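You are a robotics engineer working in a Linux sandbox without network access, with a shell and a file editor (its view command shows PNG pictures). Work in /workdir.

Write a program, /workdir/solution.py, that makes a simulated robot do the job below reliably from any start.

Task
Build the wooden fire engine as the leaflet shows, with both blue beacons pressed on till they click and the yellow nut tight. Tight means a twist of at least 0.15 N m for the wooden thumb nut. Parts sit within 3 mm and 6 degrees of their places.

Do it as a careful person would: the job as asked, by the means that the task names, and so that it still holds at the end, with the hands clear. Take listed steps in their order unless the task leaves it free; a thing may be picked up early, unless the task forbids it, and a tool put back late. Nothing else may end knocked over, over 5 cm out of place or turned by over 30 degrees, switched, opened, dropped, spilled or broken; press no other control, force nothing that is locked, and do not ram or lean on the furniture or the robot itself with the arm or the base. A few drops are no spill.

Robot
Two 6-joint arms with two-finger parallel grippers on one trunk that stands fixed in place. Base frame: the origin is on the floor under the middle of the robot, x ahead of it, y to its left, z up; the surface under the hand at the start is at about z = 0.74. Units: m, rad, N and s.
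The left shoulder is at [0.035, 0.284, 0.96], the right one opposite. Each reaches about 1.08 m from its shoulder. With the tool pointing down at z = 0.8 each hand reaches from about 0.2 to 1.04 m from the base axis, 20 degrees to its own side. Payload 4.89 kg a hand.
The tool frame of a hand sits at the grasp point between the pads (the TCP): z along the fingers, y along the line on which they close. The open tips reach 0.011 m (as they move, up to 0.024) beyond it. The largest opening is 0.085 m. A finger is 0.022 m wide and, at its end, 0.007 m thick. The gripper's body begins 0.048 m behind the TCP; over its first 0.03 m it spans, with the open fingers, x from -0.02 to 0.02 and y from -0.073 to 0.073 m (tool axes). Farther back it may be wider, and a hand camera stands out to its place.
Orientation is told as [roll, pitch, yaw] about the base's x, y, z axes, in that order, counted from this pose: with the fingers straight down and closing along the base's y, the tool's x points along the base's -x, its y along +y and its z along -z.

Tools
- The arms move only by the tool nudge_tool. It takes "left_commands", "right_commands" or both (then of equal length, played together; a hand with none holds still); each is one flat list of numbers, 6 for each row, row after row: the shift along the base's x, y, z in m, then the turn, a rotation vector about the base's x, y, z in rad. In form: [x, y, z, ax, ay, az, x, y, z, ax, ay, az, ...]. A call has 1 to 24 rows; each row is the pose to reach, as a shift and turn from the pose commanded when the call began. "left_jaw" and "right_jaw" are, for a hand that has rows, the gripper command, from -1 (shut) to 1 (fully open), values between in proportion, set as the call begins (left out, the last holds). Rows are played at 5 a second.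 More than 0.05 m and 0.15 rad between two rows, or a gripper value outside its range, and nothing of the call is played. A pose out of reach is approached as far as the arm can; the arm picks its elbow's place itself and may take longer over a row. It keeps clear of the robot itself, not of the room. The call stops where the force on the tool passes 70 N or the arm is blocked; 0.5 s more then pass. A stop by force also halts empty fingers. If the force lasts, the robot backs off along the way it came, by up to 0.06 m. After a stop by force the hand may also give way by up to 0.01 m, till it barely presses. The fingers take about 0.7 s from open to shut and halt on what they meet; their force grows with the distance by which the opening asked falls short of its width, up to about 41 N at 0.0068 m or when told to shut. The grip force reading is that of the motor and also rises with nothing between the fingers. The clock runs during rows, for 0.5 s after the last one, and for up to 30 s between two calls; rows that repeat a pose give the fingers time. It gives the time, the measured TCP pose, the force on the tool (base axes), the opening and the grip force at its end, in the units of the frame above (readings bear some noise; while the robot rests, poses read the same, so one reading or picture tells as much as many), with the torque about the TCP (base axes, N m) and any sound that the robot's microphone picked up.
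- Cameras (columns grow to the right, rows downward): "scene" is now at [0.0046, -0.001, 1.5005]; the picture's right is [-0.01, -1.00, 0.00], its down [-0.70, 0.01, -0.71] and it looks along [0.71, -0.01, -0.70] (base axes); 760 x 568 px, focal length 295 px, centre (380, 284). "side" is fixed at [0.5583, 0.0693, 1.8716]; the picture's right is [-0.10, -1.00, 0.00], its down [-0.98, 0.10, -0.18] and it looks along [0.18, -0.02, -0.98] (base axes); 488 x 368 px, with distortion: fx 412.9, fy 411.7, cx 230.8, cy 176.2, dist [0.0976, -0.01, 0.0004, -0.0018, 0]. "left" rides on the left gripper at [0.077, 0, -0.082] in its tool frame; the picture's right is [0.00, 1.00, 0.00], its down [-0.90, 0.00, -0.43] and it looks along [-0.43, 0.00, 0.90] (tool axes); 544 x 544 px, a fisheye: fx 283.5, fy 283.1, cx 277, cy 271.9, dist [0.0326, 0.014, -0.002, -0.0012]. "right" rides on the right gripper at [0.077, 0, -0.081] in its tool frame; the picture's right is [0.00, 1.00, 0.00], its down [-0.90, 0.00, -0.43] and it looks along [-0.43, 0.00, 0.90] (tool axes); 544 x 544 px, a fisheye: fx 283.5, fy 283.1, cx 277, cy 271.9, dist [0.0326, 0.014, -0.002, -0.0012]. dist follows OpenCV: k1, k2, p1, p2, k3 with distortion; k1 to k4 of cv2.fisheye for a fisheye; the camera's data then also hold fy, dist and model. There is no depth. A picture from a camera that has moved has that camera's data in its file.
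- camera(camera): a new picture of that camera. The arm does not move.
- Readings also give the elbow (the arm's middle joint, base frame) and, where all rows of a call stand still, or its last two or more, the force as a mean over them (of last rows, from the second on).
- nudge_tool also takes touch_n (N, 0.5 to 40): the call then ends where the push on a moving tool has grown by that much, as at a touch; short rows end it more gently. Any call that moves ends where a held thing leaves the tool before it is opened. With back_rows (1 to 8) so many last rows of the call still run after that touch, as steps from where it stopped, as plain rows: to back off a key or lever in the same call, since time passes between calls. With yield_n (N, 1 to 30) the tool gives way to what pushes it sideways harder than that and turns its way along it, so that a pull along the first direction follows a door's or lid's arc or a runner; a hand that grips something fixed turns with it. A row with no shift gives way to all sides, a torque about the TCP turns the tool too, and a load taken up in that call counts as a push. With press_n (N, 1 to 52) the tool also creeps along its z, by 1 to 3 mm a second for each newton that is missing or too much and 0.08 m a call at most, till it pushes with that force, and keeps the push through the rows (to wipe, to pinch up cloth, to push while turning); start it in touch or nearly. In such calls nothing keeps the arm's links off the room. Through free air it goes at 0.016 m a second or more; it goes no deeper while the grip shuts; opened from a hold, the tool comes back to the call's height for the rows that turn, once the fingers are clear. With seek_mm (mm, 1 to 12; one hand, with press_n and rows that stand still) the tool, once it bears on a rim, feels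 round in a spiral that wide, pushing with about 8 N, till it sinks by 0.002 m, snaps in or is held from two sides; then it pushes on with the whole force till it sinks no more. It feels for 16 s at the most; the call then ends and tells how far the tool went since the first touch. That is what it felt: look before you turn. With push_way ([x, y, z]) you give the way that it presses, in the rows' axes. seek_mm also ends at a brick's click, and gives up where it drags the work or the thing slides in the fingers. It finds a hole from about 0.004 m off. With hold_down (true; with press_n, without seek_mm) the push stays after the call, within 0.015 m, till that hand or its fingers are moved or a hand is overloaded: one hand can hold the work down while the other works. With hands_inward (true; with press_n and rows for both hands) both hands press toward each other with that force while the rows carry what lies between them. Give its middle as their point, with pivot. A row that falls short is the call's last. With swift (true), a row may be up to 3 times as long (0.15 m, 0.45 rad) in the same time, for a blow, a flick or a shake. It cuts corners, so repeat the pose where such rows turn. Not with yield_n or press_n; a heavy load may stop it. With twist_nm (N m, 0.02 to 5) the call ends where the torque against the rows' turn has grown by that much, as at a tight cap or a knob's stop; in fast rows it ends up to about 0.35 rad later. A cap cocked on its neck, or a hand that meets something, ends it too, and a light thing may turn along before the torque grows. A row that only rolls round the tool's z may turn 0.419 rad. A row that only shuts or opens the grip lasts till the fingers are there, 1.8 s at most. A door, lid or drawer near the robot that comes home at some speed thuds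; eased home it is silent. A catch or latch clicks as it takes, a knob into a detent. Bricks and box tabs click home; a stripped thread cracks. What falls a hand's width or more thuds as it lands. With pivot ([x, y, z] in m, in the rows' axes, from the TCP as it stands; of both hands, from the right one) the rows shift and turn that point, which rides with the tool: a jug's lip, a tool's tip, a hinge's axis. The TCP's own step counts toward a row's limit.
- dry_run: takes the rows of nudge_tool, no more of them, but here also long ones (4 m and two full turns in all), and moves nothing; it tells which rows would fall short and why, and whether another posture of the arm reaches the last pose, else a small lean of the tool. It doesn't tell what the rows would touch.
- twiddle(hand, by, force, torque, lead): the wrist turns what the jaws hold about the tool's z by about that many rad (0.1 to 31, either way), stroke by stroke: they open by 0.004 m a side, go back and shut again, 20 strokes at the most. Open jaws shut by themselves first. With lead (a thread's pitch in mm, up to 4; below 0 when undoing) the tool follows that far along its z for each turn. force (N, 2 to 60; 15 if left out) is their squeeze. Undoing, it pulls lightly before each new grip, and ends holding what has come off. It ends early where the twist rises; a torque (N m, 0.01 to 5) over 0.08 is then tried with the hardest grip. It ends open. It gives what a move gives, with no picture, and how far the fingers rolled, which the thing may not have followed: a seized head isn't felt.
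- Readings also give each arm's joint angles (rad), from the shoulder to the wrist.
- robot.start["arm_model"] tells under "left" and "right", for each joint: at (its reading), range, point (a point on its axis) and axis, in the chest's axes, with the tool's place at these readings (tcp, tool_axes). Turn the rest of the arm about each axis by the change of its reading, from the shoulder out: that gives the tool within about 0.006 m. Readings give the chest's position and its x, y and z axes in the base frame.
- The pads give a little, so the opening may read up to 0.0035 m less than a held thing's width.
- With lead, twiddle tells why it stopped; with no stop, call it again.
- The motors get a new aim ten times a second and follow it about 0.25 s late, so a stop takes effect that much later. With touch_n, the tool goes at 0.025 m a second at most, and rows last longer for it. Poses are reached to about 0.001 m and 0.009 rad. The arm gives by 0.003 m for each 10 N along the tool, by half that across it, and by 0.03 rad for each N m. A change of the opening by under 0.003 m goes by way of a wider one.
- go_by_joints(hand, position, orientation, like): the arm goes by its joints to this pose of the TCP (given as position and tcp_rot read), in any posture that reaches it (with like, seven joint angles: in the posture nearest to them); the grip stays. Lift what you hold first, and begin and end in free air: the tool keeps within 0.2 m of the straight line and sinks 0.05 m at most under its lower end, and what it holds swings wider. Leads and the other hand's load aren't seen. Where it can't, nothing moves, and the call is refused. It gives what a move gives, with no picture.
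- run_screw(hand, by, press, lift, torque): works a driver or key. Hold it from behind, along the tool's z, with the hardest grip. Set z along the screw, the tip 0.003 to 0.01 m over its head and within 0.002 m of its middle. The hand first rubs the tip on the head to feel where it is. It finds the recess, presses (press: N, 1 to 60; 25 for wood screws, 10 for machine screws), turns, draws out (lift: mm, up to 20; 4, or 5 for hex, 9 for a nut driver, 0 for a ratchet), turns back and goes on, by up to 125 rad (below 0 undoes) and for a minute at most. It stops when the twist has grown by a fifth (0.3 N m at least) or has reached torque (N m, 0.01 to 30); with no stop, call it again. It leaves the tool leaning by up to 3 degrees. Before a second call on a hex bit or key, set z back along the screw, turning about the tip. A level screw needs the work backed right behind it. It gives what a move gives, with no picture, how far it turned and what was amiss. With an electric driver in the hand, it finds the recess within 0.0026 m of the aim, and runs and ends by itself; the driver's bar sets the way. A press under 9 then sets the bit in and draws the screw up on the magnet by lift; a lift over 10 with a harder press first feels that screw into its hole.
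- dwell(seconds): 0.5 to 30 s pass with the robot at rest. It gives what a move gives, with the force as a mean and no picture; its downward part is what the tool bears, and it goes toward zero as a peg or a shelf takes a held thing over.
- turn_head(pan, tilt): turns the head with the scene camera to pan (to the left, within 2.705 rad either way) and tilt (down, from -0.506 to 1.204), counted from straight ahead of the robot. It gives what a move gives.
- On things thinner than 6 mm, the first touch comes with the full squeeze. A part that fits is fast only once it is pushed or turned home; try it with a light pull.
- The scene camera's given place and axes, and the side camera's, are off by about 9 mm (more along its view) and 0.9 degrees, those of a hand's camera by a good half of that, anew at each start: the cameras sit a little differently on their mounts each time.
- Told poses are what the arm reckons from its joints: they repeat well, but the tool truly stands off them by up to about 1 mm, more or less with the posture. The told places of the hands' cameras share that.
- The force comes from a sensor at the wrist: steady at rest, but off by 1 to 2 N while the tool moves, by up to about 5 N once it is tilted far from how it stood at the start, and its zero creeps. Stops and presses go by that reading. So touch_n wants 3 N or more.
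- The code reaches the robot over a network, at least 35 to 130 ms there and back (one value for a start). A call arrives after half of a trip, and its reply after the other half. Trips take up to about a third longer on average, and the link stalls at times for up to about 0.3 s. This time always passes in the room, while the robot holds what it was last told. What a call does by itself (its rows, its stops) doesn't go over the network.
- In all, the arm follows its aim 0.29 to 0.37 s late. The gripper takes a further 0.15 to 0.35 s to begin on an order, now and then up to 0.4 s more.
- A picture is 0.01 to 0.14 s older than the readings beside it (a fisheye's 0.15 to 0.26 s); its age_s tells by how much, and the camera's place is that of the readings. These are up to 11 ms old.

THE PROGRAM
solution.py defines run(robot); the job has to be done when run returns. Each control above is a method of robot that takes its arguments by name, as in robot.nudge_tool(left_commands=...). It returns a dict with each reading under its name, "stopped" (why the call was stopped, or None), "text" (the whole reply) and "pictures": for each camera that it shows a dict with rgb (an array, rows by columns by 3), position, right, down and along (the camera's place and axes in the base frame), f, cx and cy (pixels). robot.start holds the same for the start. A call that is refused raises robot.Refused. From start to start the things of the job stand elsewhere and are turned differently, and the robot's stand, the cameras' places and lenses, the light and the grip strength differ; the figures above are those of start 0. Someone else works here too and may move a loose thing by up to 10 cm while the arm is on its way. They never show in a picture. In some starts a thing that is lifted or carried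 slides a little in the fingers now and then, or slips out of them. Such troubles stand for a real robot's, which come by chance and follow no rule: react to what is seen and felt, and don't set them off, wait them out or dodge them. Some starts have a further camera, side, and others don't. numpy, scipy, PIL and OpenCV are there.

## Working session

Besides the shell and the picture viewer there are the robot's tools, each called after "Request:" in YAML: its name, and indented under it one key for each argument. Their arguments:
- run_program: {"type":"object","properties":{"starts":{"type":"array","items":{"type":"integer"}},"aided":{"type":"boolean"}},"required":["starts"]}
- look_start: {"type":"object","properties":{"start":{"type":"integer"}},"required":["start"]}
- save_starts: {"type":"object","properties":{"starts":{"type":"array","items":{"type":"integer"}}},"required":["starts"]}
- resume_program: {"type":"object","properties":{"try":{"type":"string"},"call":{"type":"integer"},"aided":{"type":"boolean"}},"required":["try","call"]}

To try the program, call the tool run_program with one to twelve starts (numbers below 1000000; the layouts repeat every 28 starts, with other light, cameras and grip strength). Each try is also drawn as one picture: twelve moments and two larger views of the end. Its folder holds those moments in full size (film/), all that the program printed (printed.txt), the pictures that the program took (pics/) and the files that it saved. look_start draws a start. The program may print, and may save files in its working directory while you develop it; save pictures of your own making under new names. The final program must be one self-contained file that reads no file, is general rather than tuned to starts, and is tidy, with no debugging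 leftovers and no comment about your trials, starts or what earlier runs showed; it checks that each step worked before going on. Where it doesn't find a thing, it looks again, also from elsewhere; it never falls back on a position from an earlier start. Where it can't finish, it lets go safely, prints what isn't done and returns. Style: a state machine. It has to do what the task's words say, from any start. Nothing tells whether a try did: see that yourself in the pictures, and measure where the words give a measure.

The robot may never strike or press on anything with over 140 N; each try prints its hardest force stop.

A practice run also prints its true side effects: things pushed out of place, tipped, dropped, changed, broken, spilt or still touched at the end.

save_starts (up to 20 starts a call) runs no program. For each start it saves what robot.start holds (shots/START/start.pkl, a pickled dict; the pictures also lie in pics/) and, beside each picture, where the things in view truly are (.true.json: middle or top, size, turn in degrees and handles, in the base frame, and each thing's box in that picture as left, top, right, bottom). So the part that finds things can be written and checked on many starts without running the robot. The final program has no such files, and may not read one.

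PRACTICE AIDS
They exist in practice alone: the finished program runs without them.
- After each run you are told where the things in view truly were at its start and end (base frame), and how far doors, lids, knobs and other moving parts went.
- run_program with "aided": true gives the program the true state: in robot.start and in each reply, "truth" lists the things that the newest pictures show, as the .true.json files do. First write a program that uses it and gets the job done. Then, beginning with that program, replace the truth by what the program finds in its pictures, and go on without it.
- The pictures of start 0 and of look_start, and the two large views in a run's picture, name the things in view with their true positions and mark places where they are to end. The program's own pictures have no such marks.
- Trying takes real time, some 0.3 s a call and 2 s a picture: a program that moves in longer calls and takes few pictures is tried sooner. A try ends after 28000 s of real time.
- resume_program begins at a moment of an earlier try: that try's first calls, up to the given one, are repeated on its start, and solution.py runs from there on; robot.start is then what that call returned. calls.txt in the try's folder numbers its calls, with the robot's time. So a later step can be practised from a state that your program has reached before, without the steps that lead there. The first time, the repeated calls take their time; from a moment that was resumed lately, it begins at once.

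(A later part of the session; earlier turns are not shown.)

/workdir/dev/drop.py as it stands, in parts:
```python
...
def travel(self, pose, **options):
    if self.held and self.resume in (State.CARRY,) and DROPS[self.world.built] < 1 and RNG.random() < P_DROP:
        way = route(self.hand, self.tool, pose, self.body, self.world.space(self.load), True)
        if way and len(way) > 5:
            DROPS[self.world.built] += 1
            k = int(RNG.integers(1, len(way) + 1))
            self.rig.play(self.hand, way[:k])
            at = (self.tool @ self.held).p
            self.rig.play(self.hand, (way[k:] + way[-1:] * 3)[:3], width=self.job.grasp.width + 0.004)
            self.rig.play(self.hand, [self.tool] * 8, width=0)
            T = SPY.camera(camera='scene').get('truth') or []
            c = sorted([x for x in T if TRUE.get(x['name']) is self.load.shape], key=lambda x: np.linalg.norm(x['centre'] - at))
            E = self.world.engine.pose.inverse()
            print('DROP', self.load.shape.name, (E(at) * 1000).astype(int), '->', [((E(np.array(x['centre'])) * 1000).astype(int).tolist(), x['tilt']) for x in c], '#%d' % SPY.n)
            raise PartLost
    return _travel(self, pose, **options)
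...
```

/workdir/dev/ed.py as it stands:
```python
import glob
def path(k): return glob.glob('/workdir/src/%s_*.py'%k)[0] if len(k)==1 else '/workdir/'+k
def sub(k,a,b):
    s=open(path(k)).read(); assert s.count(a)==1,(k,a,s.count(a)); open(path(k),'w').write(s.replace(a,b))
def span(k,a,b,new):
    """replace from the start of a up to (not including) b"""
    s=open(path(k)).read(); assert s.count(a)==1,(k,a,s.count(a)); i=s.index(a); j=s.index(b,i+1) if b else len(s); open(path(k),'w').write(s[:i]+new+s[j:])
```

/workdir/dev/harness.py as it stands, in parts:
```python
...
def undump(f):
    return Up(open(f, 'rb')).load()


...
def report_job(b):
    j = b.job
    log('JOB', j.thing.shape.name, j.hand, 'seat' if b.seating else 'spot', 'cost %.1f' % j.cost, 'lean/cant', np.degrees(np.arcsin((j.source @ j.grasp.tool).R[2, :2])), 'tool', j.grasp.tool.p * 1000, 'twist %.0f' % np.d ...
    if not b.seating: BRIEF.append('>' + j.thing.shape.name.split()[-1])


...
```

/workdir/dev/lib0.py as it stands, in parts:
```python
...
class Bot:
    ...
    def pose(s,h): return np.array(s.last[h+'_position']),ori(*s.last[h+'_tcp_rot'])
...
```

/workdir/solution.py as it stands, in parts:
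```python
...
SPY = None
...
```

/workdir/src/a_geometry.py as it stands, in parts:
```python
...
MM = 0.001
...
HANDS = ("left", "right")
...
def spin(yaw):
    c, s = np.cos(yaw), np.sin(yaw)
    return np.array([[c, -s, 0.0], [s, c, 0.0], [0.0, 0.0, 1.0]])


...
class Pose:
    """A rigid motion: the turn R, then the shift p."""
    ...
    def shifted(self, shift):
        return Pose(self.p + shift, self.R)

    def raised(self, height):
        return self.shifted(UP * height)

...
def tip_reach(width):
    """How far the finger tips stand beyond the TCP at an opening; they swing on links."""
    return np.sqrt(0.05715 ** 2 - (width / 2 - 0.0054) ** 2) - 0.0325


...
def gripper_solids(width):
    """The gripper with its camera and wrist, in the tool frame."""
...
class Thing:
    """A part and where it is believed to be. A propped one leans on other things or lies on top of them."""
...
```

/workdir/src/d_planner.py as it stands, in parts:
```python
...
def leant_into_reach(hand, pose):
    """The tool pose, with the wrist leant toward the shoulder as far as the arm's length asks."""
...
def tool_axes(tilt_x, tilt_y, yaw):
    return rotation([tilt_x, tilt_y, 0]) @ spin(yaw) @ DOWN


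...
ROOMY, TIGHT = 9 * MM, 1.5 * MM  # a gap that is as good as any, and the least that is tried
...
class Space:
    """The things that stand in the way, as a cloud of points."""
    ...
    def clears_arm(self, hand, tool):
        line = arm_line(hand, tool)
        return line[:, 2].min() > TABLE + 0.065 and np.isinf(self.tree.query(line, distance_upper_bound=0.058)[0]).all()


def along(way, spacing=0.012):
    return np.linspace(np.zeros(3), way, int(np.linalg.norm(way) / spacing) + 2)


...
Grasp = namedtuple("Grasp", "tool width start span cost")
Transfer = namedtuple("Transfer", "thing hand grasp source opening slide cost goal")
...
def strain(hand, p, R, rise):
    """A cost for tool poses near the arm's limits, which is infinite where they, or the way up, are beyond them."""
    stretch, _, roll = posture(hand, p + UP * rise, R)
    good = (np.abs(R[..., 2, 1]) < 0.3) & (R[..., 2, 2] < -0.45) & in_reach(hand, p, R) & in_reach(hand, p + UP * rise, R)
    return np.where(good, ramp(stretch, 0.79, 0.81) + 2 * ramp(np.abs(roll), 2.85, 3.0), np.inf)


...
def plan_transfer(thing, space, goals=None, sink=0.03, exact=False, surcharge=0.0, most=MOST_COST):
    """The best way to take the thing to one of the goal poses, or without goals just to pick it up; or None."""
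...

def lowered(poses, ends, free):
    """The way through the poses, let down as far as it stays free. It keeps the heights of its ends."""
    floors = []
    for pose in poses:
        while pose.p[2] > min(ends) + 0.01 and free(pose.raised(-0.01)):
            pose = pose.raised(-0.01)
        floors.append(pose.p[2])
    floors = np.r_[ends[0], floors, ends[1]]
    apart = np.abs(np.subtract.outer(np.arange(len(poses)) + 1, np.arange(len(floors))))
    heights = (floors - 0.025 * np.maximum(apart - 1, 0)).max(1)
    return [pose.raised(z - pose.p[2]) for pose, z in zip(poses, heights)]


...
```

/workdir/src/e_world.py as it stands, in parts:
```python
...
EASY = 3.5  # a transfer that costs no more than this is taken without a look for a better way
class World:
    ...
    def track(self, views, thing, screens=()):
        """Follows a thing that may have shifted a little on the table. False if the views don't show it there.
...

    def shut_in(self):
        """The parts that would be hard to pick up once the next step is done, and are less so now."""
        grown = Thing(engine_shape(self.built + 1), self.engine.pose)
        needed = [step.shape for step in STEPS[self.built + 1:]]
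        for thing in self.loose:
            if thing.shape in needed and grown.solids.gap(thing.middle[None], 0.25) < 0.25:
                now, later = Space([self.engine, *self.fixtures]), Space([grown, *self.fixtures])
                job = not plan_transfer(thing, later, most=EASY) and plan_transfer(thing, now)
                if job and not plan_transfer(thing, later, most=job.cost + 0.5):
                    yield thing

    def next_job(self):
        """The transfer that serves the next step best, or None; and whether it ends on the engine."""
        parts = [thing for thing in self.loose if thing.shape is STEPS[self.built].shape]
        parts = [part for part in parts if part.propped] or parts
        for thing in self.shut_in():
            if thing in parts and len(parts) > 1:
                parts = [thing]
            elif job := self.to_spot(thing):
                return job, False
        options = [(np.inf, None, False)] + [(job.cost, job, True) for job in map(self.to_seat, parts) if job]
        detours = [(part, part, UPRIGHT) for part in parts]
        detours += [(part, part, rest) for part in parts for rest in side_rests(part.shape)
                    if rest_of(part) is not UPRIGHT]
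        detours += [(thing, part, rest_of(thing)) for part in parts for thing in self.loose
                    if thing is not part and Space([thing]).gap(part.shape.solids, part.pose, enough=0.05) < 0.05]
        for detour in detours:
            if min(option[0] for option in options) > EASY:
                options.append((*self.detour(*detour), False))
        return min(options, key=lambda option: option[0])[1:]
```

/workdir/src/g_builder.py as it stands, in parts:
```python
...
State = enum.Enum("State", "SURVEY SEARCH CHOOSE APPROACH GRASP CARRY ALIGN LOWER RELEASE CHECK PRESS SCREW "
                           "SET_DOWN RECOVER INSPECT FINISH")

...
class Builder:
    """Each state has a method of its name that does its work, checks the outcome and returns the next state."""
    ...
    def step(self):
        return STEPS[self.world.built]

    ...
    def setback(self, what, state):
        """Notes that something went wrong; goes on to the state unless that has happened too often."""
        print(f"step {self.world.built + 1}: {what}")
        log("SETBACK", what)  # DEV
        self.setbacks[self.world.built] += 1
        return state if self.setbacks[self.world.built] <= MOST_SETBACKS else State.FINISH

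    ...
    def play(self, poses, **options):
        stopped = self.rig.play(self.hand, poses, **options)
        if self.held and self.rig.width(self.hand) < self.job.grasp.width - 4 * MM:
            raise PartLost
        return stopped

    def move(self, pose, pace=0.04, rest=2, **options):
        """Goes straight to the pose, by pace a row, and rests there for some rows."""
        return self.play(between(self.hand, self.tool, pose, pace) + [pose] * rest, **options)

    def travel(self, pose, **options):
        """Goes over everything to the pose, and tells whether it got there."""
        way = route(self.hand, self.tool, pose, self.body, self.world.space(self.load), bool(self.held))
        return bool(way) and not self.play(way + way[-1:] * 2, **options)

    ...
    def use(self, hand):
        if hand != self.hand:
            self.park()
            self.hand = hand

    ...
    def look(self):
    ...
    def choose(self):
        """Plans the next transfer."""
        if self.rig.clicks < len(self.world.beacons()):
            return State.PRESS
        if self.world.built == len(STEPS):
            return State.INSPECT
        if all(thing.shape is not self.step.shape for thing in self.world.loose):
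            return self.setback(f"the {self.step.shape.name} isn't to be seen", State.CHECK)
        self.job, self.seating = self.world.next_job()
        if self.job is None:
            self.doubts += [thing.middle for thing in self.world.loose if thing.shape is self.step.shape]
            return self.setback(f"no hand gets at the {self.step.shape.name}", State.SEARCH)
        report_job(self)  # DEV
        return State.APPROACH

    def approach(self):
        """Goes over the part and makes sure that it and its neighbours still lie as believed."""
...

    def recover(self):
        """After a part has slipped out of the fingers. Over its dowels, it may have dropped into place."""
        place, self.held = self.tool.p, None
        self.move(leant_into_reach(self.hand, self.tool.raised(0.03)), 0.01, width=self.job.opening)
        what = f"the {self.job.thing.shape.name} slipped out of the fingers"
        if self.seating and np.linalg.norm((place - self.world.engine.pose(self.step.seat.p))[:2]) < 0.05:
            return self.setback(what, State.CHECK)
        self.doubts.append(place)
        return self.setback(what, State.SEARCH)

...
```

```bash
cd /workdir/dev && python - <<'EOF'
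from ed import *
sub('d','def lowered(poses','''def plan_tow(engine, shift, space):
    """A transfer that slides the engine over the table by the shift, held by its rear end; or None."""
    solids, width, opening = engine.shape.solids, 0.056, 0.07
    if space.gap(solids, engine.pose, along(shift, 0.006)) < min(space.gap(solids, engine.pose) - MM, 3 * MM):
        return None
    for lean, yaw, hand in itertools.product(np.radians([20, 30, 10, 40, 0]), (0, np.pi), HANDS):
        R, body = tool_axes(0, lean, yaw), gripper_solids(opening)
        grip = Pose((0.131, 0, 0.012) - tip_reach(width) * R[:, 2], R)
        tool = engine.pose @ grip
        gap = min(space.gap(body, tool, along(shift)), Space([engine]).gap(body, tool))
        if gap > TIGHT and all(strain(hand, end.p, end.R, 0.04) < np.inf and space.clears_arm(hand, end)
                               for end in (tool, tool.shifted(shift))):
            grasp = Grasp(grip, width, grip, width, 0)
            return Transfer(engine, hand, grasp, engine.pose, opening, shift, 0, engine.pose.shifted(shift))
    return None


def lowered(poses''')
sub('e','    def shut_in(self):','''    def tow(self, part):
        """The shortest tow of the engine after which a part that lies close by it can be picked up, or None."""
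        if Space([self.engine]).gap(part.shape.solids, part.pose, enough=0.1) >= 0.1:
            return None
        grid = itertools.product(np.arange(-6, 7) * 0.03, np.arange(-5, 6) * 0.02, [0])
        shifts = [shift for shift in np.array(list(grid)) @ spin(self.engine.pose.yaw).T if shift[0] < 0.045]
        space = self.space(self.engine)
        for shift in sorted(shifts, key=np.linalg.norm):
            job = plan_tow(self.engine, shift, space)
            if job and plan_transfer(part, Space([Thing(self.engine.shape, job.goal), *self.fixtures]), most=EASY / 2):
                return job
        return None

    def shut_in(self):''')
sub('e','''        return min(options, key=lambda option: option[0])[1:]
''','''        _, job, seating = min(options, key=lambda option: option[0])
        return job or self.tow(parts[0]), seating
''')
sub('g','"SET_DOWN RECOVER','"SET_DOWN TOW RECOVER')
sub('g','''        return State.APPROACH

''','''        return State.TOW if self.job.thing is self.world.engine else State.APPROACH

''')
sub('g','    def recover(self):','''    def tow(self):
        """Slides the engine away from a part that has fallen close by it."""
        job, engine = self.job, self.world.engine
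        grip = job.source @ job.grasp.tool
        self.use(job.hand)
        if (self.travel(grip.raised(0.05), width=job.opening) and self.world.track([self.look()], engine)
                and not self.move(grip, 0.003, touch_n=4)):
            self.play([grip] * 5, width=0)
            if abs(self.rig.width(self.hand) - job.grasp.width) < 3 * MM:
                self.move(grip.shifted(job.slide), 0.004, touch_n=12)
                engine.pose = engine.pose.shifted((self.tool.p - grip.p) * (1, 1, 0))
            self.play([self.tool] * 5, width=job.opening)
        self.move(leant_into_reach(self.hand, self.tool.raised(0.04)), 0.01)
        self.doubts.append(engine.middle)
        return self.setback(f"the engine was in the way of the {self.step.shape.name}", State.SEARCH)

    def recover(self):''')
EOF
cat > t.py <<'EOF'
from common import *
os.environ['V']='1'
b=undump('/workdir/runs/024_start161/at/342.pkl'); t0=time.time()
b.job,b.seating=b.world.next_job(); report_job(b); print(time.time()-t0)
b.world.engine.pose=b.job.goal
b.job,b.seating=b.world.next_job(); report_job(b); print(time.time()-t0)
EOF
export OMP_NUM_THREADS=1; python t.py
```

```text
JOB engine after 5 steps right spot cost 0.0 lean/cant [20.01  0.01] tool [137.84   0.    30.79] twist 0 open 0.070 slide [20.   -0.01  0.  ] goal [ 0.88 -0.13  0.74]
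8.763810396194458
JOB beacon left spot cost 1.7 lean/cant [-29.92  -4.  ] tool [-20.72  -1.19  21.92] twist 0 open 0.034 slide [0. 0. 0.] goal [0.76 0.06 0.74]
11.882323741912842
```

```bash
cd /workdir && cat > dev/x.py <<'EOF'

_choose = Builder.choose
def choose(self):
    w = self.world
    if w.built == 13 and not getattr(self, 'towed', 0):
        self.towed = 1
        self.job = next(j for s in ((-.08, .03, 0), (-.06, .06, 0), (-.04, .08, 0), (0, .1, 0)) if (j := plan_tow(w.engine, np.array(s), w.space(w.engine))))
        print('tow', self.job.slide, SPY.n)
        return State.TOW
    return _choose(self)
Builder.choose = choose
EOF
./mk 024_start161 342 dev/x.py
```

```text
(no output)
```

Request:
resume_program:
  try: "024_start161"
  call: 342
  aided: true

```text
start 161: the program ran to its end; ended at 2027 s after 545 calls; force stops 0; side effects: none; picture: runs/026_start161/film.png
truly, at the start (base frame, m): fire engine chassis middle [0.865, -0.119, 0.808], turned -90.0 degrees; cab block middle [0.646, 0.163, 0.753], turned 33.0 degrees; cab wall middle [0.927, 0.303, 0.759], turned -140.0 degrees; cab roof middle [0.889, 0.128, 0.745], turned -82.0 degrees; firefighter figure middle [0.857, 0.225, 0.77], turned 145.0 degrees; firefighter figure middle [0.886, -0.527, 0.77], turned 8.0 degrees; water tank block middle [0.766, -0.143, 0.758], turned 177.0 degrees; locker block middle [0.647, -0.324, 0.758], turned -97.0 degrees; deck board middle [0.674, -0.513, 0.745], turned 56.0 degrees; ladder rest middle [0.765, 0.23, 0.747], turned -22.0 degrees; turntable ring middle [0.853, -0.38, 0.747], turned -24.0 degrees; toy ladder middle [0.642, -0.049, 0.746], turned -102.0 degrees; hose reel middle [0.722, -0.245, 0.753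], turned 114.0 degrees; blue beacon middle [0.928, 0.036, 0.75], turned 145.0 degrees; blue beacon middle [0.809, 0.086, 0.75], turned -163.0 degrees; wooden thumb nut middle [0.958, -0.165, 0.748], turned 77.0 degrees
truly, at the end (base frame, m): fire engine chassis middle [0.808, -0.085, 0.808], turned -90.0 degrees; cab block middle [0.809, 0.023, 0.789], turned -90.0 degrees; cab wall middle [0.809, 0.002, 0.821], turned 90.0 degrees; cab roof middle [0.808, 0.013, 0.845], turned -90.0 degrees; firefighter figure middle [0.808, 0.039, 0.806], turned 144.0 degrees; firefighter figure middle [0.808, -0.219, 0.792], turned -21.0 degrees; water tank block middle [0.808, -0.06, 0.794], turned 91.0 degrees; locker block middle [0.808, -0.128, 0.794], turned -90.0 degrees; deck board middle [0.808, -0.095, 0.817], turned 90.0 degrees; ladder rest middle [0.808, -0.042, 0.829], turned -90.0 degrees; turntable ring middle [0.808, -0.147, 0.829], turned -23.0 degrees; toy ladder middle [0.808, -0.094, 0.842], turned -90.0 degrees; hose reel middle [0.808, -0.184, 0.789], turned 113.0 degrees; blue beacon middle [0.824, 0.003, 0.862], turned 160.0 degrees; blue beacon middle [0.792, 0.003, 0.862], turned -157.0 degrees; wooden thumb nut middle [0.808, -0.146, 0.856], turned 67.0 degrees
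step 6: the engine was in the way of the beacon
tow [-0.08  0.03  0.  ] 795
step 14: the engine was in the way of the hose reel
The fire engine is built.
>steps >beacon 6:0 7:0 8:2 9:0 >rest 10:-0 11:-0 >nut 12:0 13:7 T-0.01 T-0.01 T0.01 T-0.00 T-0.02 T-0.00 T0.02 T0.23 14:0 15:1 VERDICT mm,tilt,yaw [1.8 0.  1. ] unseen 0 cpu 48
```

```bash
cd /workdir && sed -i 's/RNG.random() < P_DROP/RNG.random() < P_DROP[self.world.built >= 6]/; s/^P_DROP = .*/P_DROP = 0.08, 0.55/' dev/drop.py && ./mk "" "" dev/drop.py
```

```text
(no output)
```

Request:
run_program:
  starts: [164,165,167,177,186,187,188,190]
  aided: true

```text
start 164: the program ran to its end; ended at 2296 s after 971 calls; force stops 0; side effects: none; picture: runs/027_start164/film.png
truly, at the start (base frame, m): fire engine chassis middle [0.84, -0.055, 0.808], turned -88.0 degrees; cab block middle [0.745, -0.113, 0.753], turned -19.0 degrees; cab wall middle [0.728, 0.09, 0.759], turned 15.0 degrees; cab roof middle [0.925, 0.32, 0.745], turned -3.0 degrees; firefighter figure middle [0.666, 0.124, 0.77], turned 47.0 degrees; firefighter figure middle [0.971, 0.054, 0.77], turned -112.0 degrees; water tank block middle [0.927, -0.289, 0.758], turned 28.0 degrees; locker block middle [0.834, -0.433, 0.758], turned -22.0 degrees; deck board middle [0.752, -0.214, 0.745], turned 170.0 degrees; ladder rest middle [0.842, 0.443, 0.747], turned 77.0 degrees; turntable ring middle [0.633, -0.033, 0.747], turned 170.0 degrees; toy ladder middle [0.688, -0.309, 0.746], turned 177.0 degrees; hose reel middle [1.024, -0.429, 0.753], turned 169.0 degrees; blue beacon middle [0.77, 0.163, 0.75], turned 20.0 degrees; blue beacon middle [0.848, 0.288, 0.75], turned -127.0 degrees; wooden thumb nut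 middle [0.859, 0.136, 0.748], turned -98.0 degrees
truly, at the end (base frame, m): fire engine chassis middle [0.88, -0.041, 0.808], turned -87.0 degrees; cab block middle [0.876, 0.066, 0.789], turned -87.0 degrees; cab wall middle [0.877, 0.046, 0.821], turned 93.0 degrees; cab roof middle [0.876, 0.057, 0.845], turned -88.0 degrees; firefighter figure middle [0.874, 0.082, 0.806], turned 50.0 degrees; firefighter figure middle [0.886, -0.175, 0.792], turned -93.0 degrees; water tank block middle [0.879, -0.016, 0.794], turned -88.0 degrees; locker block middle [0.883, -0.084, 0.794], turned 92.0 degrees; deck board middle [0.881, -0.05, 0.817], turned 92.0 degrees; ladder rest middle [0.879, 0.002, 0.829], turned -88.0 degrees; turntable ring middle [0.884, -0.102, 0.829], turned 147.0 degrees; toy ladder middle [0.881, -0.05, 0.842], turned 92.0 degrees; hose reel middle [0.885, -0.141, 0.789], turned 129.0 degrees; blue beacon middle [0.892, 0.047, 0.862], turned 24.0 degrees; blue beacon middle [0.861, 0.045, 0.862], turned -154.0 degrees; wooden thumb nut middle [0.883, -0.103, 0.856], turned 10.0 degrees
DROP water tank [165  54  57] -> [([172, 12, 35], 46)] #233
step 7: the water tank slipped out of the fingers
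DROP locker [ 99   0 138] -> [([236, -4, 18], 180)] #304
step 8: the locker slipped out of the fingers
DROP ladder rest [-106    0  148] -> [([-128, 0, 117], 179)] #419
step 10: the ladder rest slipped out of the fingers
step 10: the ladder rest isn't on its seat
DROP turntable ring [ 32   5 131] -> [([34, 15, 89], 0)] #490
step 11: the turntable ring slipped out of the fingers
step 11: the turntable ring isn't on its seat
step 11: the engine was in the way of the turntable ring
DROP nut [-45 -93  57] -> [([-30, -90, 7], 0)] #615
step 13: the nut slipped out of the fingers
DROP hose reel [116 -25  85] -> [([168, 28, 15], 90)] #798
step 14: the hose reel slipped out of the fingers
step 14: the hose reel isn't on its seat
step 14: the hose reel has shifted
step 15: the firefighter has shifted
The fire engine is built.
1:0 2:0 3:-0 4:0 5:0 6:0 propped:water tank/46 >tank 7:0 >locker >locker 8:-0 9:-0 propped:ladder rest/0 >rest slid[1 0 1][1 0 0]/180 slid[1 0 1][1 0 1]/180 10:-0 propped:turntable ring/56 >steps propped:turntable ring/0 >ring 11:-1 12:0 13:7 T-0.01 T0.02 T-0.00 T-0.02 T-0.02 T0.03 T-0.01 T0.26 missing['hose reel'] >reel >reel >reel 14:0 >firefighter 15:1 VERDICT mm,tilt,yaw [  2.3 180.    1. ] unseen 0 cpu 221

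start 165: the program ran to its end; ended at 3030 s after 1331 calls; force stops 0; side effects: fe mate on the floor; picture: runs/027_start165/film.png
truly, at the start (base frame, m): fire engine chassis middle [0.865, -0.07, 0.808], turned -90.0 degrees; cab block middle [0.975, 0.004, 0.753], turned -89.0 degrees; cab wall middle [0.704, 0.281, 0.759], turned 16.0 degrees; cab roof middle [0.758, 0.085, 0.745], turned -7.0 degrees; firefighter figure middle [0.67, 0.147, 0.77], turned 175.0 degrees; firefighter figure middle [0.713, -0.22, 0.77], turned 28.0 degrees; water tank block middle [0.967, -0.24, 0.758], turned -69.0 degrees; locker block middle [0.945, -0.37, 0.758], turned 83.0 degrees; deck board middle [0.801, -0.453, 0.745], turned 66.0 degrees; ladder rest middle [0.993, 0.276, 0.747], turned -147.0 degrees; turntable ring middle [0.776, -0.228, 0.747], turned 174.0 degrees; toy ladder middle [0.735, -0.05, 0.746], turned 63.0 degrees; hose reel middle [0.739, -0.345, 0.753], turned -1.0 degrees; blue beacon middle [0.677, 0.193, 0.75], turned -4.0 degrees; blue beacon middle [0.627, -0.014, 0.75], turned -39.0 degrees; wooden thumb nut middle [0.923, 0.146, 0.748], turned -43.0 degrees
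truly, at the end (base frame, m): fire engine chassis middle [0.846, -0.038, 0.808], turned -90.0 degrees; cab block middle [0.846, 0.069, 0.789], turned -90.0 degrees; cab wall middle [0.846, 0.049, 0.821], turned 90.0 degrees; cab roof middle [0.846, 0.06, 0.845], turned -90.0 degrees; firefighter figure middle [0.845, 0.085, 0.806], turned 176.0 degrees; firefighter figure middle [0.256, -0.192, 0.011], turned -42.0 degrees; water tank block middle [0.846, -0.014, 0.794], turned 91.0 degrees; locker block middle [0.846, -0.082, 0.794], turned 90.0 degrees; deck board middle [0.846, -0.047, 0.817], turned 90.0 degrees; ladder rest middle [0.846, 0.004, 0.829], turned 90.0 degrees; turntable ring middle [0.846, -0.099, 0.829], turned 168.0 degrees; toy ladder middle [0.846, -0.047, 0.842], turned 90.0 degrees; hose reel middle [0.846, -0.137, 0.789], turned -1.0 degrees; blue beacon middle [0.83, 0.05, 0.862], turned -5.0 degrees; blue beacon middle [0.862, 0.05, 0.862], turned -38.0 degrees; wooden thumb nut middle [0.846, -0.099, 0.856], turned 7.0 degrees
step 1: the cab block slipped out of the fingers
DROP firefighter [  -1 -138   50] -> [([-220, -195, 29], 0), ([117, -609, -728], 90)] #113
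step 2: the firefighter slipped out of the fingers
step 3: the cab wall slipped out of the fingers
DROP water tank [ 43   7 139] -> [([-69, 140, 17], 0)] #395
step 7: the water tank slipped out of the fingers
step 7: the engine was in the way of the water tank
step 7: the water tank slipped out of the fingers
DROP locker [155  24  83] -> [([133, 14, 53], 0)] #591
step 8: the locker slipped out of the fingers
DROP turntable ring [ 166 -118   45] -> [([158, -113, 7], 0)] #758
step 11: the turntable ring slipped out of the fingers
DROP ladder [ 44 -70 103] -> [([55, -132, 5], 180)] #841
step 12: the ladder slipped out of the fingers
step 15: the firefighter isn't to be seen
step 15: the firefighter isn't on its seat
step 15: the firefighter isn't to be seen
step 15: the firefighter isn't on its seat
step 15: the firefighter isn't to be seen
step 15: the firefighter isn't on its seat
step 15: the firefighter isn't to be seen
step 15: the firefighter isn't on its seat
step 15: the firefighter isn't to be seen
Not in place: firefighter
>block 1:0 missing['firefighter'] missing['firefighter'] slid[ 0  0 -1][ 0  0 -1]/4 slid[-1 -1 -1][-1 -1 -1]/4 2:27 slid[-1 -1 -1][-1 -1 -1]/4 slid[ 0 -1 -1][ 0 -1 -1]/4 2:27 slid[ 0 -1 -1][ 0 -1 -1]/4 slid[ 0 -1 -2][-1 -1 -2]/4 2:27 slid[-1 -1 -1][-1 -1 -1]/4 slid[ 0 -1 -1][-1 -1 -1]/4 2:2 missing['firefighter'] missing['firefighter'] slid[ 0  0 -4][ 0 -1  0]/1 3:0 4:-0 5:0 6:-0 missing['firefighter'] missing['firefighter'] >steps missing['firefighter'] missing['firefighter'] >tank missing['firefighter'] missing['firefighter'] 7:-0 propped:locker/0 missing['firefighter'] propped:locker/0 missing['firefighter'] >locker 8:0 9:1 10:-0 missing['firefighter'] missing['firefighter'] 11:-0 missing['firefighter'] missing['firefighter'] slid[0 0 0][0 0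 0]/180 slid[0 0 0][0 0 0]/180 12:-0 slid[-2  0  2][-2  1  2]/3 13:4 T-0.01 T0.02 T0.02 T-0.01 T0.03 T-0.01 T0.02 T0.27 14:0 missing['firefighter'] missing['firefighter'] missing['firefighter'] missing['firefighter'] missing['firefighter'] missing['firefighter'] missing['firefighter'] missing['firefighter'] VERDICT mm,tilt,yaw [257.9 180.    1. ] unseen 0 cpu 250

start 167: the program ran to its end; ended at 2173 s after 945 calls; force stops 0; side effects: none; picture: runs/027_start167/film.png
truly, at the start (base frame, m): fire engine chassis middle [0.814, -0.041, 0.808], turned -75.0 degrees; cab block middle [1.006, 0.282, 0.753], turned 37.0 degrees; cab wall middle [0.876, 0.41, 0.759], turned 30.0 degrees; cab roof middle [0.833, 0.187, 0.745], turned 131.0 degrees; firefighter figure middle [0.647, 0.197, 0.77], turned -104.0 degrees; firefighter figure middle [0.751, -0.274, 0.77], turned 121.0 degrees; water tank block middle [0.681, -0.428, 0.758], turned -59.0 degrees; locker block middle [0.944, -0.144, 0.758], turned -47.0 degrees; deck board middle [0.912, -0.404, 0.745], turned -63.0 degrees; ladder rest middle [0.697, -0.049, 0.747], turned 58.0 degrees; turntable ring middle [0.688, -0.226, 0.747], turned 15.0 degrees; toy ladder middle [0.864, 0.048, 0.746], turned 78.0 degrees; hose reel middle [0.893, -0.233, 0.753], turned -102.0 degrees; blue beacon middle [0.881, 0.273, 0.75], turned -148.0 degrees; blue beacon middle [0.693, 0.135, 0.75], turned -31.0 degrees; wooden thumb nut middle [1.095, 0.28, 0.748], turned 40.0 degrees
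truly, at the end (base frame, m): fire engine chassis middle [0.819, -0.044, 0.808], turned -72.0 degrees; cab block middle [0.786, 0.059, 0.789], turned -73.0 degrees; cab wall middle [0.792, 0.04, 0.821], turned 107.0 degrees; cab roof middle [0.789, 0.05, 0.845], turned -72.0 degrees; firefighter figure middle [0.78, 0.074, 0.806], turned -101.0 degrees; firefighter figure middle [0.859, -0.172, 0.792], turned -15.0 degrees; water tank block middle [0.812, -0.02, 0.794], turned -72.0 degrees; locker block middle [0.832, -0.085, 0.794], turned -72.0 degrees; deck board middle [0.822, -0.052, 0.817], turned -72.0 degrees; ladder rest middle [0.806, -0.003, 0.829], turned 107.0 degrees; turntable ring middle [0.837, -0.102, 0.829], turned 20.0 degrees; toy ladder middle [0.822, -0.052, 0.842], turned 107.0 degrees; hose reel middle [0.848, -0.138, 0.789], turned -96.0 degrees; blue beacon middle [0.807, 0.045, 0.862], turned -145.0 degrees; blue beacon middle [0.777, 0.035, 0.862], turned -27.0 degrees; wooden thumb nut middle [0.837, -0.102, 0.856], turned 20.0 degrees
DROP cab block [-165   29   60] -> [([-193, 12, 12], 0)] #58
step 1: the cab block slipped out of the fingers
DROP locker [ 71  61 111] -> [([32, 152, 18], 180)] #309
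step 8: the locker slipped out of the fingers
step 8: the locker isn't on its seat
DROP deck board [124 -43  92] -> [([95, -92, 4], 180)] #409
step 9: the deck board slipped out of the fingers
DROP turntable ring [ 125 -190   43] -> [([115, -219, 6], 0)] #494
step 11: the turntable ring slipped out of the fingers
DROP ladder [ 42 -43 131] -> [([65, -139, 5], 0)] #557
step 12: the ladder slipped out of the fingers
DROP nut [ -31 -108   48] -> [([-19, -98, 7], 0)] #625
step 13: the nut slipped out of the fingers
DROP firefighter [163 -84  47] -> [([180, -116, 10], 90), ([-126, -1, 65], 0)] #865
step 15: the firefighter slipped out of the fingers
step 15: the firefighter isn't on its seat
The fire engine is built.
>block 1:-0 2:0 3:0 4:-0 5:1 slid[1 0 1][1 0 1]/2 slid[1 0 1][1 0 1]/2 6:-0 7:-0 >locker >locker 8:-0 slid[0 1 0][0 1 0]/180 slid[0 0 0][0 0 0]/179 9:-0 10:0 11:-0 >ladder 12:0 >nut slid[0 0 1][0 0 1]/2 13:10 13:10 13:6 T0.02 T0.02 T-0.02 T0.00 T-0.00 T-0.01 T0.02 T0.37 14:-0 >firefighter 15:1 VERDICT mm,tilt,yaw [  1.9 180.    1. ] unseen 0 cpu 129

start 177: the program ran to its end; ended at 2188 s after 920 calls; force stops 0; side effects: none; picture: runs/027_start177/film.png
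truly, at the start (base frame, m): fire engine chassis middle [0.865, 0.08, 0.808], turned -90.0 degrees; cab block middle [0.921, 0.405, 0.753], turned 171.0 degrees; cab wall middle [0.971, 0.275, 0.759], turned 123.0 degrees; cab roof middle [0.805, 0.417, 0.745], turned 76.0 degrees; firefighter figure middle [0.801, 0.339, 0.77], turned 171.0 degrees; firefighter figure middle [0.97, 0.155, 0.77], turned -125.0 degrees; water tank block middle [0.751, 0.162, 0.758], turned 170.0 degrees; locker block middle [0.804, -0.153, 0.758], turned -125.0 degrees; deck board middle [0.94, -0.29, 0.745], turned 158.0 degrees; ladder rest middle [0.897, 0.484, 0.747], turned -27.0 degrees; turntable ring middle [0.706, 0.052, 0.747], turned -4.0 degrees; toy ladder middle [0.953, -0.024, 0.746], turned -78.0 degrees; hose reel middle [0.706, -0.118, 0.753], turned -70.0 degrees; blue beacon middle [0.805, 0.266, 0.75], turned 34.0 degrees; blue beacon middle [0.719, 0.422, 0.75], turned 53.0 degrees; wooden thumb nut middle [0.719, 0.315, 0.748], turned 75.0 degrees
truly, at the end (base frame, m): fire engine chassis middle [0.864, 0.086, 0.808], turned -91.0 degrees; cab block middle [0.864, 0.193, 0.789], turned -88.0 degrees; cab wall middle [0.864, 0.173, 0.821], turned -91.0 degrees; cab roof middle [0.865, 0.184, 0.845], turned -91.0 degrees; firefighter figure middle [0.864, 0.209, 0.806], turned 171.0 degrees; firefighter figure middle [0.862, -0.048, 0.792], turned -12.0 degrees; water tank block middle [0.864, 0.11, 0.794], turned -91.0 degrees; locker block middle [0.863, 0.043, 0.794], turned -90.0 degrees; deck board middle [0.863, 0.077, 0.817], turned -91.0 degrees; ladder rest middle [0.865, 0.129, 0.829], turned -91.0 degrees; turntable ring middle [0.863,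 0.024, 0.829], turned -5.0 degrees; toy ladder middle [0.864, 0.076, 0.842], turned -91.0 degrees; hose reel middle [0.863, -0.013, 0.789], turned 82.0 degrees; blue beacon middle [0.849, 0.173, 0.862], turned 51.0 degrees; blue beacon middle [0.881, 0.173, 0.862], turned 53.0 degrees; wooden thumb nut middle [0.863, 0.024, 0.856], turned 68.0 degrees
DROP cab wall [-167   67   81] -> [([-151, 54, 27], 90)] #114
step 3: the cab wall slipped out of the fingers
step 7: the water tank slipped out of the fingers
DROP water tank [-25 -63  78] -> [([17, -78, 27], 90)] #291
step 7: the water tank slipped out of the fingers
DROP ladder rest [-303   24   45] -> [([-291, 25, 7], 0)] #440
step 10: the ladder rest slipped out of the fingers
DROP hose reel [147 -74  50] -> [([141, -70, 15], 90)] #742
step 14: the hose reel slipped out of the fingers
step 14: the hose reel isn't on its seat
step 14: no proper hold on the hose reel
DROP firefighter [-55  95  44] -> [([-71, 123, 10], 90), ([-127, 0, 65], 0)] #847
step 15: the firefighter slipped out of the fingers
The fire engine is built.
1:0 2:-0 >wall >wall slid[ 0 -1  0][ 0 -2  0]/180 slid[ 0 -1  0][ 0 -1  0]/180 3:0 4:-0 5:0 6:0 >tank 7:0 8:1 9:0 10:-0 11:0 >ladder 12:0 13:7 T-0.02 T0.02 T-0.00 T0.02 T-0.03 T0.01 T0.01 T0.31 >reel >reel >reel 14:0 >firefighter 15:0 VERDICT mm,tilt,yaw [  2.7 180.    3. ] unseen 0 cpu 151

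start 186: the program ran to its end; ended at 1337 s after 655 calls; force stops 0; side effects: none; picture: runs/027_start186/film.png
truly, at the start (base frame, m): fire engine chassis middle [0.894, -0.106, 0.808], turned -95.0 degrees; cab block middle [0.727, 0.327, 0.753], turned -103.0 degrees; cab wall middle [0.671, 0.104, 0.759], turned 88.0 degrees; cab roof middle [0.867, 0.12, 0.745], turned 111.0 degrees; firefighter figure middle [0.81, -0.071, 0.77], turned 99.0 degrees; firefighter figure middle [0.624, -0.004, 0.77], turned -148.0 degrees; water tank block middle [0.821, -0.506, 0.758], turned 166.0 degrees; locker block middle [0.97, -0.182, 0.758], turned 68.0 degrees; deck board middle [0.708, -0.277, 0.745], turned -100.0 degrees; ladder rest middle [0.773, 0.228, 0.747], turned -28.0 degrees; turntable ring middle [0.88, -0.322, 0.747], turned 35.0 degrees; toy ladder middle [0.711, -0.117, 0.746], turned 130.0 degrees; hose reel middle [1.003, -0.41, 0.753], turned -162.0 degrees; blue beacon middle [0.647, 0.227, 0.75], turned 158.0 degrees; blue beacon middle [0.968, 0.238, 0.75], turned -46.0 degrees; wooden thumb nut middle [0.916, 0.227, 0.748], turned 128.0 degrees
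truly, at the end (base frame, m): fire engine chassis middle [0.895, -0.075, 0.808], turned -96.0 degrees; cab block middle [0.906, 0.033, 0.789], turned -96.0 degrees; cab wall middle [0.904, 0.013, 0.821], turned 84.0 degrees; cab roof middle [0.905, 0.023, 0.845], turned -95.0 degrees; firefighter figure middle [0.81, -0.071, 0.77], turned 99.0 degrees; firefighter figure middle [0.908, 0.049, 0.806], turned -153.0 degrees; water tank block middle [0.898, -0.05, 0.794], turned 83.0 degrees; locker block middle [0.89, -0.118, 0.794], turned 85.0 degrees; deck board middle [0.708, -0.277, 0.745], turned -100.0 degrees; ladder rest middle [0.773, 0.228, 0.747], turned -28.0 degrees; turntable ring middle [0.88, -0.322, 0.747], turned 35.0 degrees; toy ladder middle [0.711, -0.117, 0.746], turned 130.0 degrees; hose reel middle [1.003, -0.41, 0.753], turned -162.0 degrees; blue beacon middle [0.92, 0.011, 0.862], turned 137.0 degrees; blue beacon middle [0.888, 0.014, 0.862], turned -52.0 degrees; wooden thumb nut middle [0.916, 0.227, 0.748], turned 128.0 degrees
DROP locker [ 79  51 132] -> [([64, 96, 17], 180)] #277
step 8: the locker slipped out of the fingers
step 8: the locker isn't on its seat
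step 8: the engine isn't to be seen
step 8: the engine isn't to be seen
step 8: the engine isn't to be seen
step 8: the engine isn't to be seen
step 8: the engine isn't to be seen
step 8: the engine isn't to be seen
step 8: the engine isn't to be seen
Not in place: locker, deck board, ladder rest, turntable ring, ladder, nut, hose reel, firefighter
1:2 2:1 3:0 4:0 5:-0 6:0 slid[ 0  1 -7][0 1 0]/1 7:0 >locker >locker slid[ 1  0 -1][1 0 1]/3 8:0 missing['locker'] missing['locker'] missing['locker'] missing['locker'] missing['locker'] missing['locker'] missing['locker'] missing['locker'] VERDICT mm,tilt,yaw [379.5   0.   68. ] unseen 0 cpu 81

start 187: the program ran to its end; ended at 955 s after 400 calls; force stops 0; side effects: none; picture: runs/027_start187/film.png
truly, at the start (base frame, m): fire engine chassis middle [0.865, -0.119, 0.808], turned -90.0 degrees; cab block middle [0.676, 0.059, 0.753], turned -102.0 degrees; cab wall middle [0.96, 0.297, 0.759], turned 118.0 degrees; cab roof middle [0.853, 0.241, 0.745], turned 174.0 degrees; firefighter figure middle [1.009, -0.099, 0.77], turned -156.0 degrees; firefighter figure middle [0.629, -0.207, 0.77], turned -137.0 degrees; water tank block middle [0.971, -0.279, 0.758], turned -114.0 degrees; locker block middle [0.726, -0.415, 0.758], turned 17.0 degrees; deck board middle [0.935, -0.451, 0.745], turned -101.0 degrees; ladder rest middle [0.838, 0.169, 0.747], turned -92.0 degrees; turntable ring middle [0.674, -0.284, 0.747], turned -10.0 degrees; toy ladder middle [0.777, -0.05, 0.746], turned 176.0 degrees; hose reel middle [0.742, -0.256, 0.753], turned -109.0 degrees; blue beacon middle [0.793, -0.137, 0.75], turned -45.0 degrees; blue beacon middle [0.835, 0.365, 0.75], turned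 59.0 degrees; wooden thumb nut middle [0.796, 0.032, 0.748], turned 1.0 degrees
truly, at the end (base frame, m): fire engine chassis middle [0.865, -0.119, 0.808], turned -90.0 degrees; cab block middle [0.866, -0.012, 0.789], turned -90.0 degrees; cab wall middle [0.866, -0.032, 0.821], turned 90.0 degrees; cab roof middle [0.865, -0.021, 0.845], turned -90.0 degrees; firefighter figure middle [1.009, -0.099, 0.77], turned -156.0 degrees; firefighter figure middle [0.866, 0.003, 0.806], turned -137.0 degrees; water tank block middle [0.865, -0.095, 0.794], turned -90.0 degrees; locker block middle [0.866, -0.164, 0.794], turned 90.0 degrees; deck board middle [0.779, -0.239, 0.758], turned -52.0 degrees; ladder rest middle [0.838, 0.169, 0.747], turned -92.0 degrees; turntable ring middle [0.674, -0.284, 0.747], turned -10.0 degrees; toy ladder middle [0.777, -0.05, 0.746], turned 176.0 degrees; hose reel middle [0.74, -0.257, 0.753], turned -109.0 degrees; blue beacon middle [0.882, -0.032, 0.862], turned -29.0 degrees; blue beacon middle [0.85, -0.032, 0.862], turned 73.0 degrees; wooden thumb nut middle [0.796, 0.032, 0.748], turned 1.0 degrees
DROP locker [ 271 -191   50] -> [([258, -183, 17], 0)] #269
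step 8: the locker slipped out of the fingers
DROP deck board [126 -53  93] -> [([114, -86, 17], 151)] #325
step 9: the deck board slipped out of the fingers
step 9: no hand gets at the deck board
step 9: no hand gets at the deck board
step 9: no hand gets at the deck board
step 9: no hand gets at the deck board
step 9: no hand gets at the deck board
step 9: no hand gets at the deck board
step 9: no hand gets at the deck board
step 9: no hand gets at the deck board
Not in place: deck board, ladder rest, turntable ring, ladder, nut, hose reel, firefighter
1:0 2:-0 3:0 slid[ 0  0 -5][ 0  0 -1]/3 slid[ 0  0 -1][ 0  0 -1]/2 4:1 5:0 6:0 7:0 8:1 propped:deck board/29 propped:deck board/28 propped:deck board/28 propped:deck board/28 propped:deck board/28 propped:deck board/28 propped:deck board/28 propped:deck board/28 VERDICT mm,tilt,yaw [259.7 151.   86. ] unseen 0 cpu 186

start 188: the program ran to its end; ended at 1850 s after 824 calls; force stops 0; side effects: none; picture: runs/027_start188/film.png
truly, at the start (base frame, m): fire engine chassis middle [0.865, -0.12, 0.808], turned -90.0 degrees; cab block middle [0.718, 0.149, 0.753], turned -15.0 degrees; cab wall middle [1.054, 0.154, 0.759], turned 32.0 degrees; cab roof middle [0.823, 0.142, 0.745], turned 178.0 degrees; firefighter figure middle [0.927, -0.082, 0.77], turned -139.0 degrees; firefighter figure middle [0.737, 0.047, 0.77], turned 129.0 degrees; water tank block middle [0.958, -0.161, 0.758], turned -104.0 degrees; locker block middle [0.723, -0.398, 0.758], turned 151.0 degrees; deck board middle [0.886, -0.485, 0.745], turned 78.0 degrees; ladder rest middle [0.93, 0.124, 0.747], turned -122.0 degrees; turntable ring middle [0.943, -0.283, 0.747], turned 74.0 degrees; toy ladder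 middle [0.703, -0.112, 0.746], turned 14.0 degrees; hose reel middle [0.722, -0.534, 0.753], turned -3.0 degrees; blue beacon middle [0.77, 0.227, 0.75], turned 158.0 degrees; blue beacon middle [0.791, -0.044, 0.75], turned -101.0 degrees; wooden thumb nut middle [0.696, 0.25, 0.748], turned -69.0 degrees
truly, at the end (base frame, m): fire engine chassis middle [0.866, -0.114, 0.808], turned -89.0 degrees; cab block middle [0.865, -0.006, 0.789], turned -90.0 degrees; cab wall middle [0.865, -0.027, 0.821], turned 91.0 degrees; cab roof middle [0.865, -0.016, 0.845], turned -90.0 degrees; firefighter figure middle [0.867, -0.249, 0.792], turned 16.0 degrees; firefighter figure middle [0.864, 0.01, 0.806], turned 130.0 degrees; water tank block middle [0.866, -0.089, 0.794], turned -89.0 degrees; locker block middle [0.867, -0.158, 0.794], turned 91.0 degrees; deck board middle [0.867, -0.123, 0.817], turned 91.0 degrees; ladder rest middle [0.866, -0.071, 0.829], turned 91.0 degrees; turntable ring middle [0.867, -0.176, 0.829], turned 44.0 degrees; toy ladder middle [0.867, -0.123, 0.842], turned 91.0 degrees; hose reel middle [0.867, -0.213, 0.789], turned -68.0 degrees; blue beacon middle [0.849, -0.027, 0.862], turned 145.0 degrees; blue beacon middle [0.881, -0.026, 0.862], turned -102.0 degrees; wooden thumb nut middle [0.867, -0.175, 0.856], turned 7.0 degrees
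truly, parts that move: fire engine front wheels turns from 0 (shut) to 360 (open) degrees: -2.9 at the start, -2.9 to -2.9 on the way, -2.9 at the end
DROP locker [ 183 -157   50] -> [([172, -151, 17], 0)] #288
step 8: the locker slipped out of the fingers
DROP deck board [300   8  50] -> [([290, 6, 4], 0)] #345
step 9: the deck board slipped out of the fingers
DROP ladder [ -30 -110   50] -> [([-32, -99, 5], 0)] #462
step 12: the ladder slipped out of the fingers
DROP nut [ 27 -72  81] -> [([-37, -61, 7], 0)] #518
step 13: the nut slipped out of the fingers
DROP hose reel [255 -82  49] -> [([292, -108, 12], 180)] #700
step 14: the hose reel slipped out of the fingers
DROP firefighter [114  12  99] -> [([230, 57, 10], 90), ([-127, 0, 65], 0)] #749
step 15: the firefighter slipped out of the fingers
step 15: the firefighter isn't on its seat
The fire engine is built.
1:0 2:0 >wall 3:0 4:-0 5:0 6:0 7:0 8:0 9:1 10:0 11:-0 12:-0 13:7 T-0.02 T0.02 T-0.01 T0.01 T-0.00 T-0.01 T-0.03 T0.34 slid[0 0 0][0 0 0]/180 slid[0 0 0][0 0 0]/180 14:0 >firefighter 15:1 VERDICT mm,tilt,yaw [  1.7 180.    1. ] unseen 0 cpu 100

start 190: the program ran to its end; ended at 1581 s after 707 calls; force stops 0; side effects: none; picture: runs/027_start190/film.png
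truly, at the start (base frame, m): fire engine chassis middle [0.865, 0.031, 0.808], turned -90.0 degrees; cab block middle [0.969, 0.116, 0.753], turned -40.0 degrees; cab wall middle [0.779, 0.018, 0.759], turned 134.0 degrees; cab roof middle [0.766, 0.187, 0.745], turned -66.0 degrees; firefighter figure middle [0.958, 0.219, 0.77], turned -38.0 degrees; firefighter figure middle [0.658, -0.075, 0.77], turned 74.0 degrees; water tank block middle [0.868, -0.412, 0.758], turned -13.0 degrees; locker block middle [0.749, -0.3, 0.758], turned 62.0 degrees; deck board middle [0.939, -0.273, 0.745], turned 177.0 degrees; ladder rest middle [0.783, -0.063, 0.747], turned 9.0 degrees; turntable ring middle [0.856, -0.171, 0.747], turned 148.0 degrees; toy ladder middle [0.692, -0.209, 0.746], turned -4.0 degrees; hose reel middle [0.693, -0.021, 0.753], turned -12.0 degrees; blue beacon middle [0.809, 0.382, 0.75], turned -159.0 degrees; blue beacon middle [0.871, 0.367, 0.75], turned -45.0 degrees; wooden thumb nut middle [1.002, 0.389, 0.748], turned 159.0 degrees
truly, at the end (base frame, m): fire engine chassis middle [0.866, 0.036, 0.808], turned -90.0 degrees; cab block middle [0.865, 0.143, 0.789], turned -89.0 degrees; cab wall middle [0.865, 0.124, 0.821], turned 90.0 degrees; cab roof middle [0.866, 0.134, 0.845], turned -90.0 degrees; firefighter figure middle [0.866, -0.098, 0.792], turned -42.0 degrees; firefighter figure middle [0.864, 0.159, 0.806], turned 75.0 degrees; water tank block middle [0.865, 0.061, 0.794], turned -90.0 degrees; locker block middle [0.866, -0.007, 0.794], turned 90.0 degrees; deck board middle [0.866, 0.027, 0.817], turned -90.0 degrees; ladder rest middle [0.866, 0.079, 0.829], turned 90.0 degrees; turntable ring middle [0.866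, -0.024, 0.829], turned 158.0 degrees; toy ladder middle [0.866, 0.027, 0.842], turned 90.0 degrees; hose reel middle [0.867, -0.063, 0.789], turned -21.0 degrees; blue beacon middle [0.881, 0.124, 0.862], turned -158.0 degrees; blue beacon middle [0.849, 0.124, 0.862], turned -58.0 degrees; wooden thumb nut middle [0.866, -0.025, 0.856], turned -171.0 degrees
DROP ladder [ 218 -167   51] -> [([173, -172, 6], 180)] #391
step 12: the ladder slipped out of the fingers
DROP firefighter [-187   93   44] -> [([-177, 88, 29], 0), ([-127, 0, 65], 0)] #652
step 15: the firefighter slipped out of the fingers
The fire engine is built.
1:1 2:1 3:-0 4:0 5:0 6:-0 7:1 8:2 9:0 10:-0 11:-0 slid[0 0 0][ 0 -1  0]/179 slid[ 0 -1  0][0 0 0]/180 12:0 13:7 T-0.04 T-0.04 T-0.02 T0.02 T-0.01 T0.01 T-0.03 T0.26 14:0 15:0 VERDICT mm,tilt,yaw [  2.5 180.    1. ] unseen 0 cpu 60
```

```bash
cd /workdir; ./lg 027_start186 8 | awk '/== LOWER/{on=1} on' | grep -v "^#.*camera" | cut -c1-170 | grep -v "^#" | head -60
```

```text
== LOWER step 8
 h 85.0 [-0.01 -0.02 0. ] 0.01
 h 84.1 [0.04 0. -0. ] 0.01
 h 82.6 [0.06 0. -0. ] 0.01
 h 82.1 [0.02 0.02 -0. ] 0.01
 h 80.9 [0.01 -0.02 0. ] 0.01
 h 80.4 [-0.09 0.11 -0.01] 0.02
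 h 47.6 [-0.26 0.48 0.19] 0.02
 h 46.6 [-0.45 0.63 0.44] 0.01
 gave [1.11 1.21 0.52] 0.01
 gave [-0.19 1.29 0.68] 0.02
 h 45.8 [-0.13 1.17 2.68] 0.01
 gave [-0.21 1.14 1.22] 0.00
 gave [-0.41 1.25 0.55] 0.01
 h 45.3 [-0.21 1.13 2.36] 0.01
 gave [-0.28 1.19 0.85] 0.01
 gave [-0.32 1.27 0.46] 0.01
 h 44.4 [-0.26 1.14 2.57] 0.01
 gave [-0.2 1.26 0.75] -0.00
 gave [-0.41 1.13 0.15] -0.00
 h 43.8 [-0.43 1.07 0.47] 0.01
 gave [-0.45 1.29 0.4 ] 0.01
 gave [1.21 0.77 0.24] -0.01
 h 43.0 [-0.18 0.88 0.19] 0.00
 gave [-0.13 1. 0.34] -0.00
 gave [-0.36 1.32 0.69] 0.00
 h 42.6 [-0.44 1.04 0.55] 0.01
 gave [-0.43 1.12 0.44] 0.01
 gave [-0.09 1. 0.56] 0.00
 h 41.9 [-0.44 0.71 0.25] 0.01
 gave [1.25 0.73 0.42] -0.02
 gave [-0.04 1.24 1.2 ] 0.00
 h 40.6 [-0.25 0.9 1.08] 0.01
 gave [-0.24 1.05 1.35] 0.02
 gave [-0.25 1.05 1.1 ] 0.02
 h 40.1 [-0.26 0.76 0.98] 0.01
 gave [-0.22 0.94 0.81] 0.00
 gave [-0.21 0.73 0.45] -0.00
 h 39.1 [-0.2 0.64 0.34] 0.01
 gave [-0.22 0.88 0.56] -0.00
 gave [-0.39 0.76 0.25] 0.01
 h 37.9 [-0.15 0.58 -0.4 ] 0.02
 h 36.4 [-0.21 0.63 0.14] 0.01
 gave [1.38 0.55 0.69] -0.02
 gave [-0.93 0.79 -0.17] 0.03
 h 35.2 [-0.29 0.49 -0.43] 0.02
 h 34.1 [-0.42 0.43 -0.18] 0.03
 gave [1.38 0.17 -0.21] -0.03
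 gave [-1.19 0.71 -0.04] 0.02
 h 32.8 [-0.3 0.54 0.13] 0.01
 gave [-0.29 0.52 0.4 ] 0.01
 h 24.4 [0.05 1.11 2.6 ] -0.01
 gave [-0.12 0.67 0.96] 0.00
 gave [-0.26 0.72 0.52] 0.02
 h 23.4 [0.08 0.96 2.97] 0.02
 gave [0.03 0.93 3.41] 0.02
 gave [-0.08 0.66 1.31] 0.01
 h 22.8 [0.05 0.78 2.88] 0.01
 gave [0.11 0.75 1.09] 0.01
 gave [-0.21 0.56 0.89] 0.00
```

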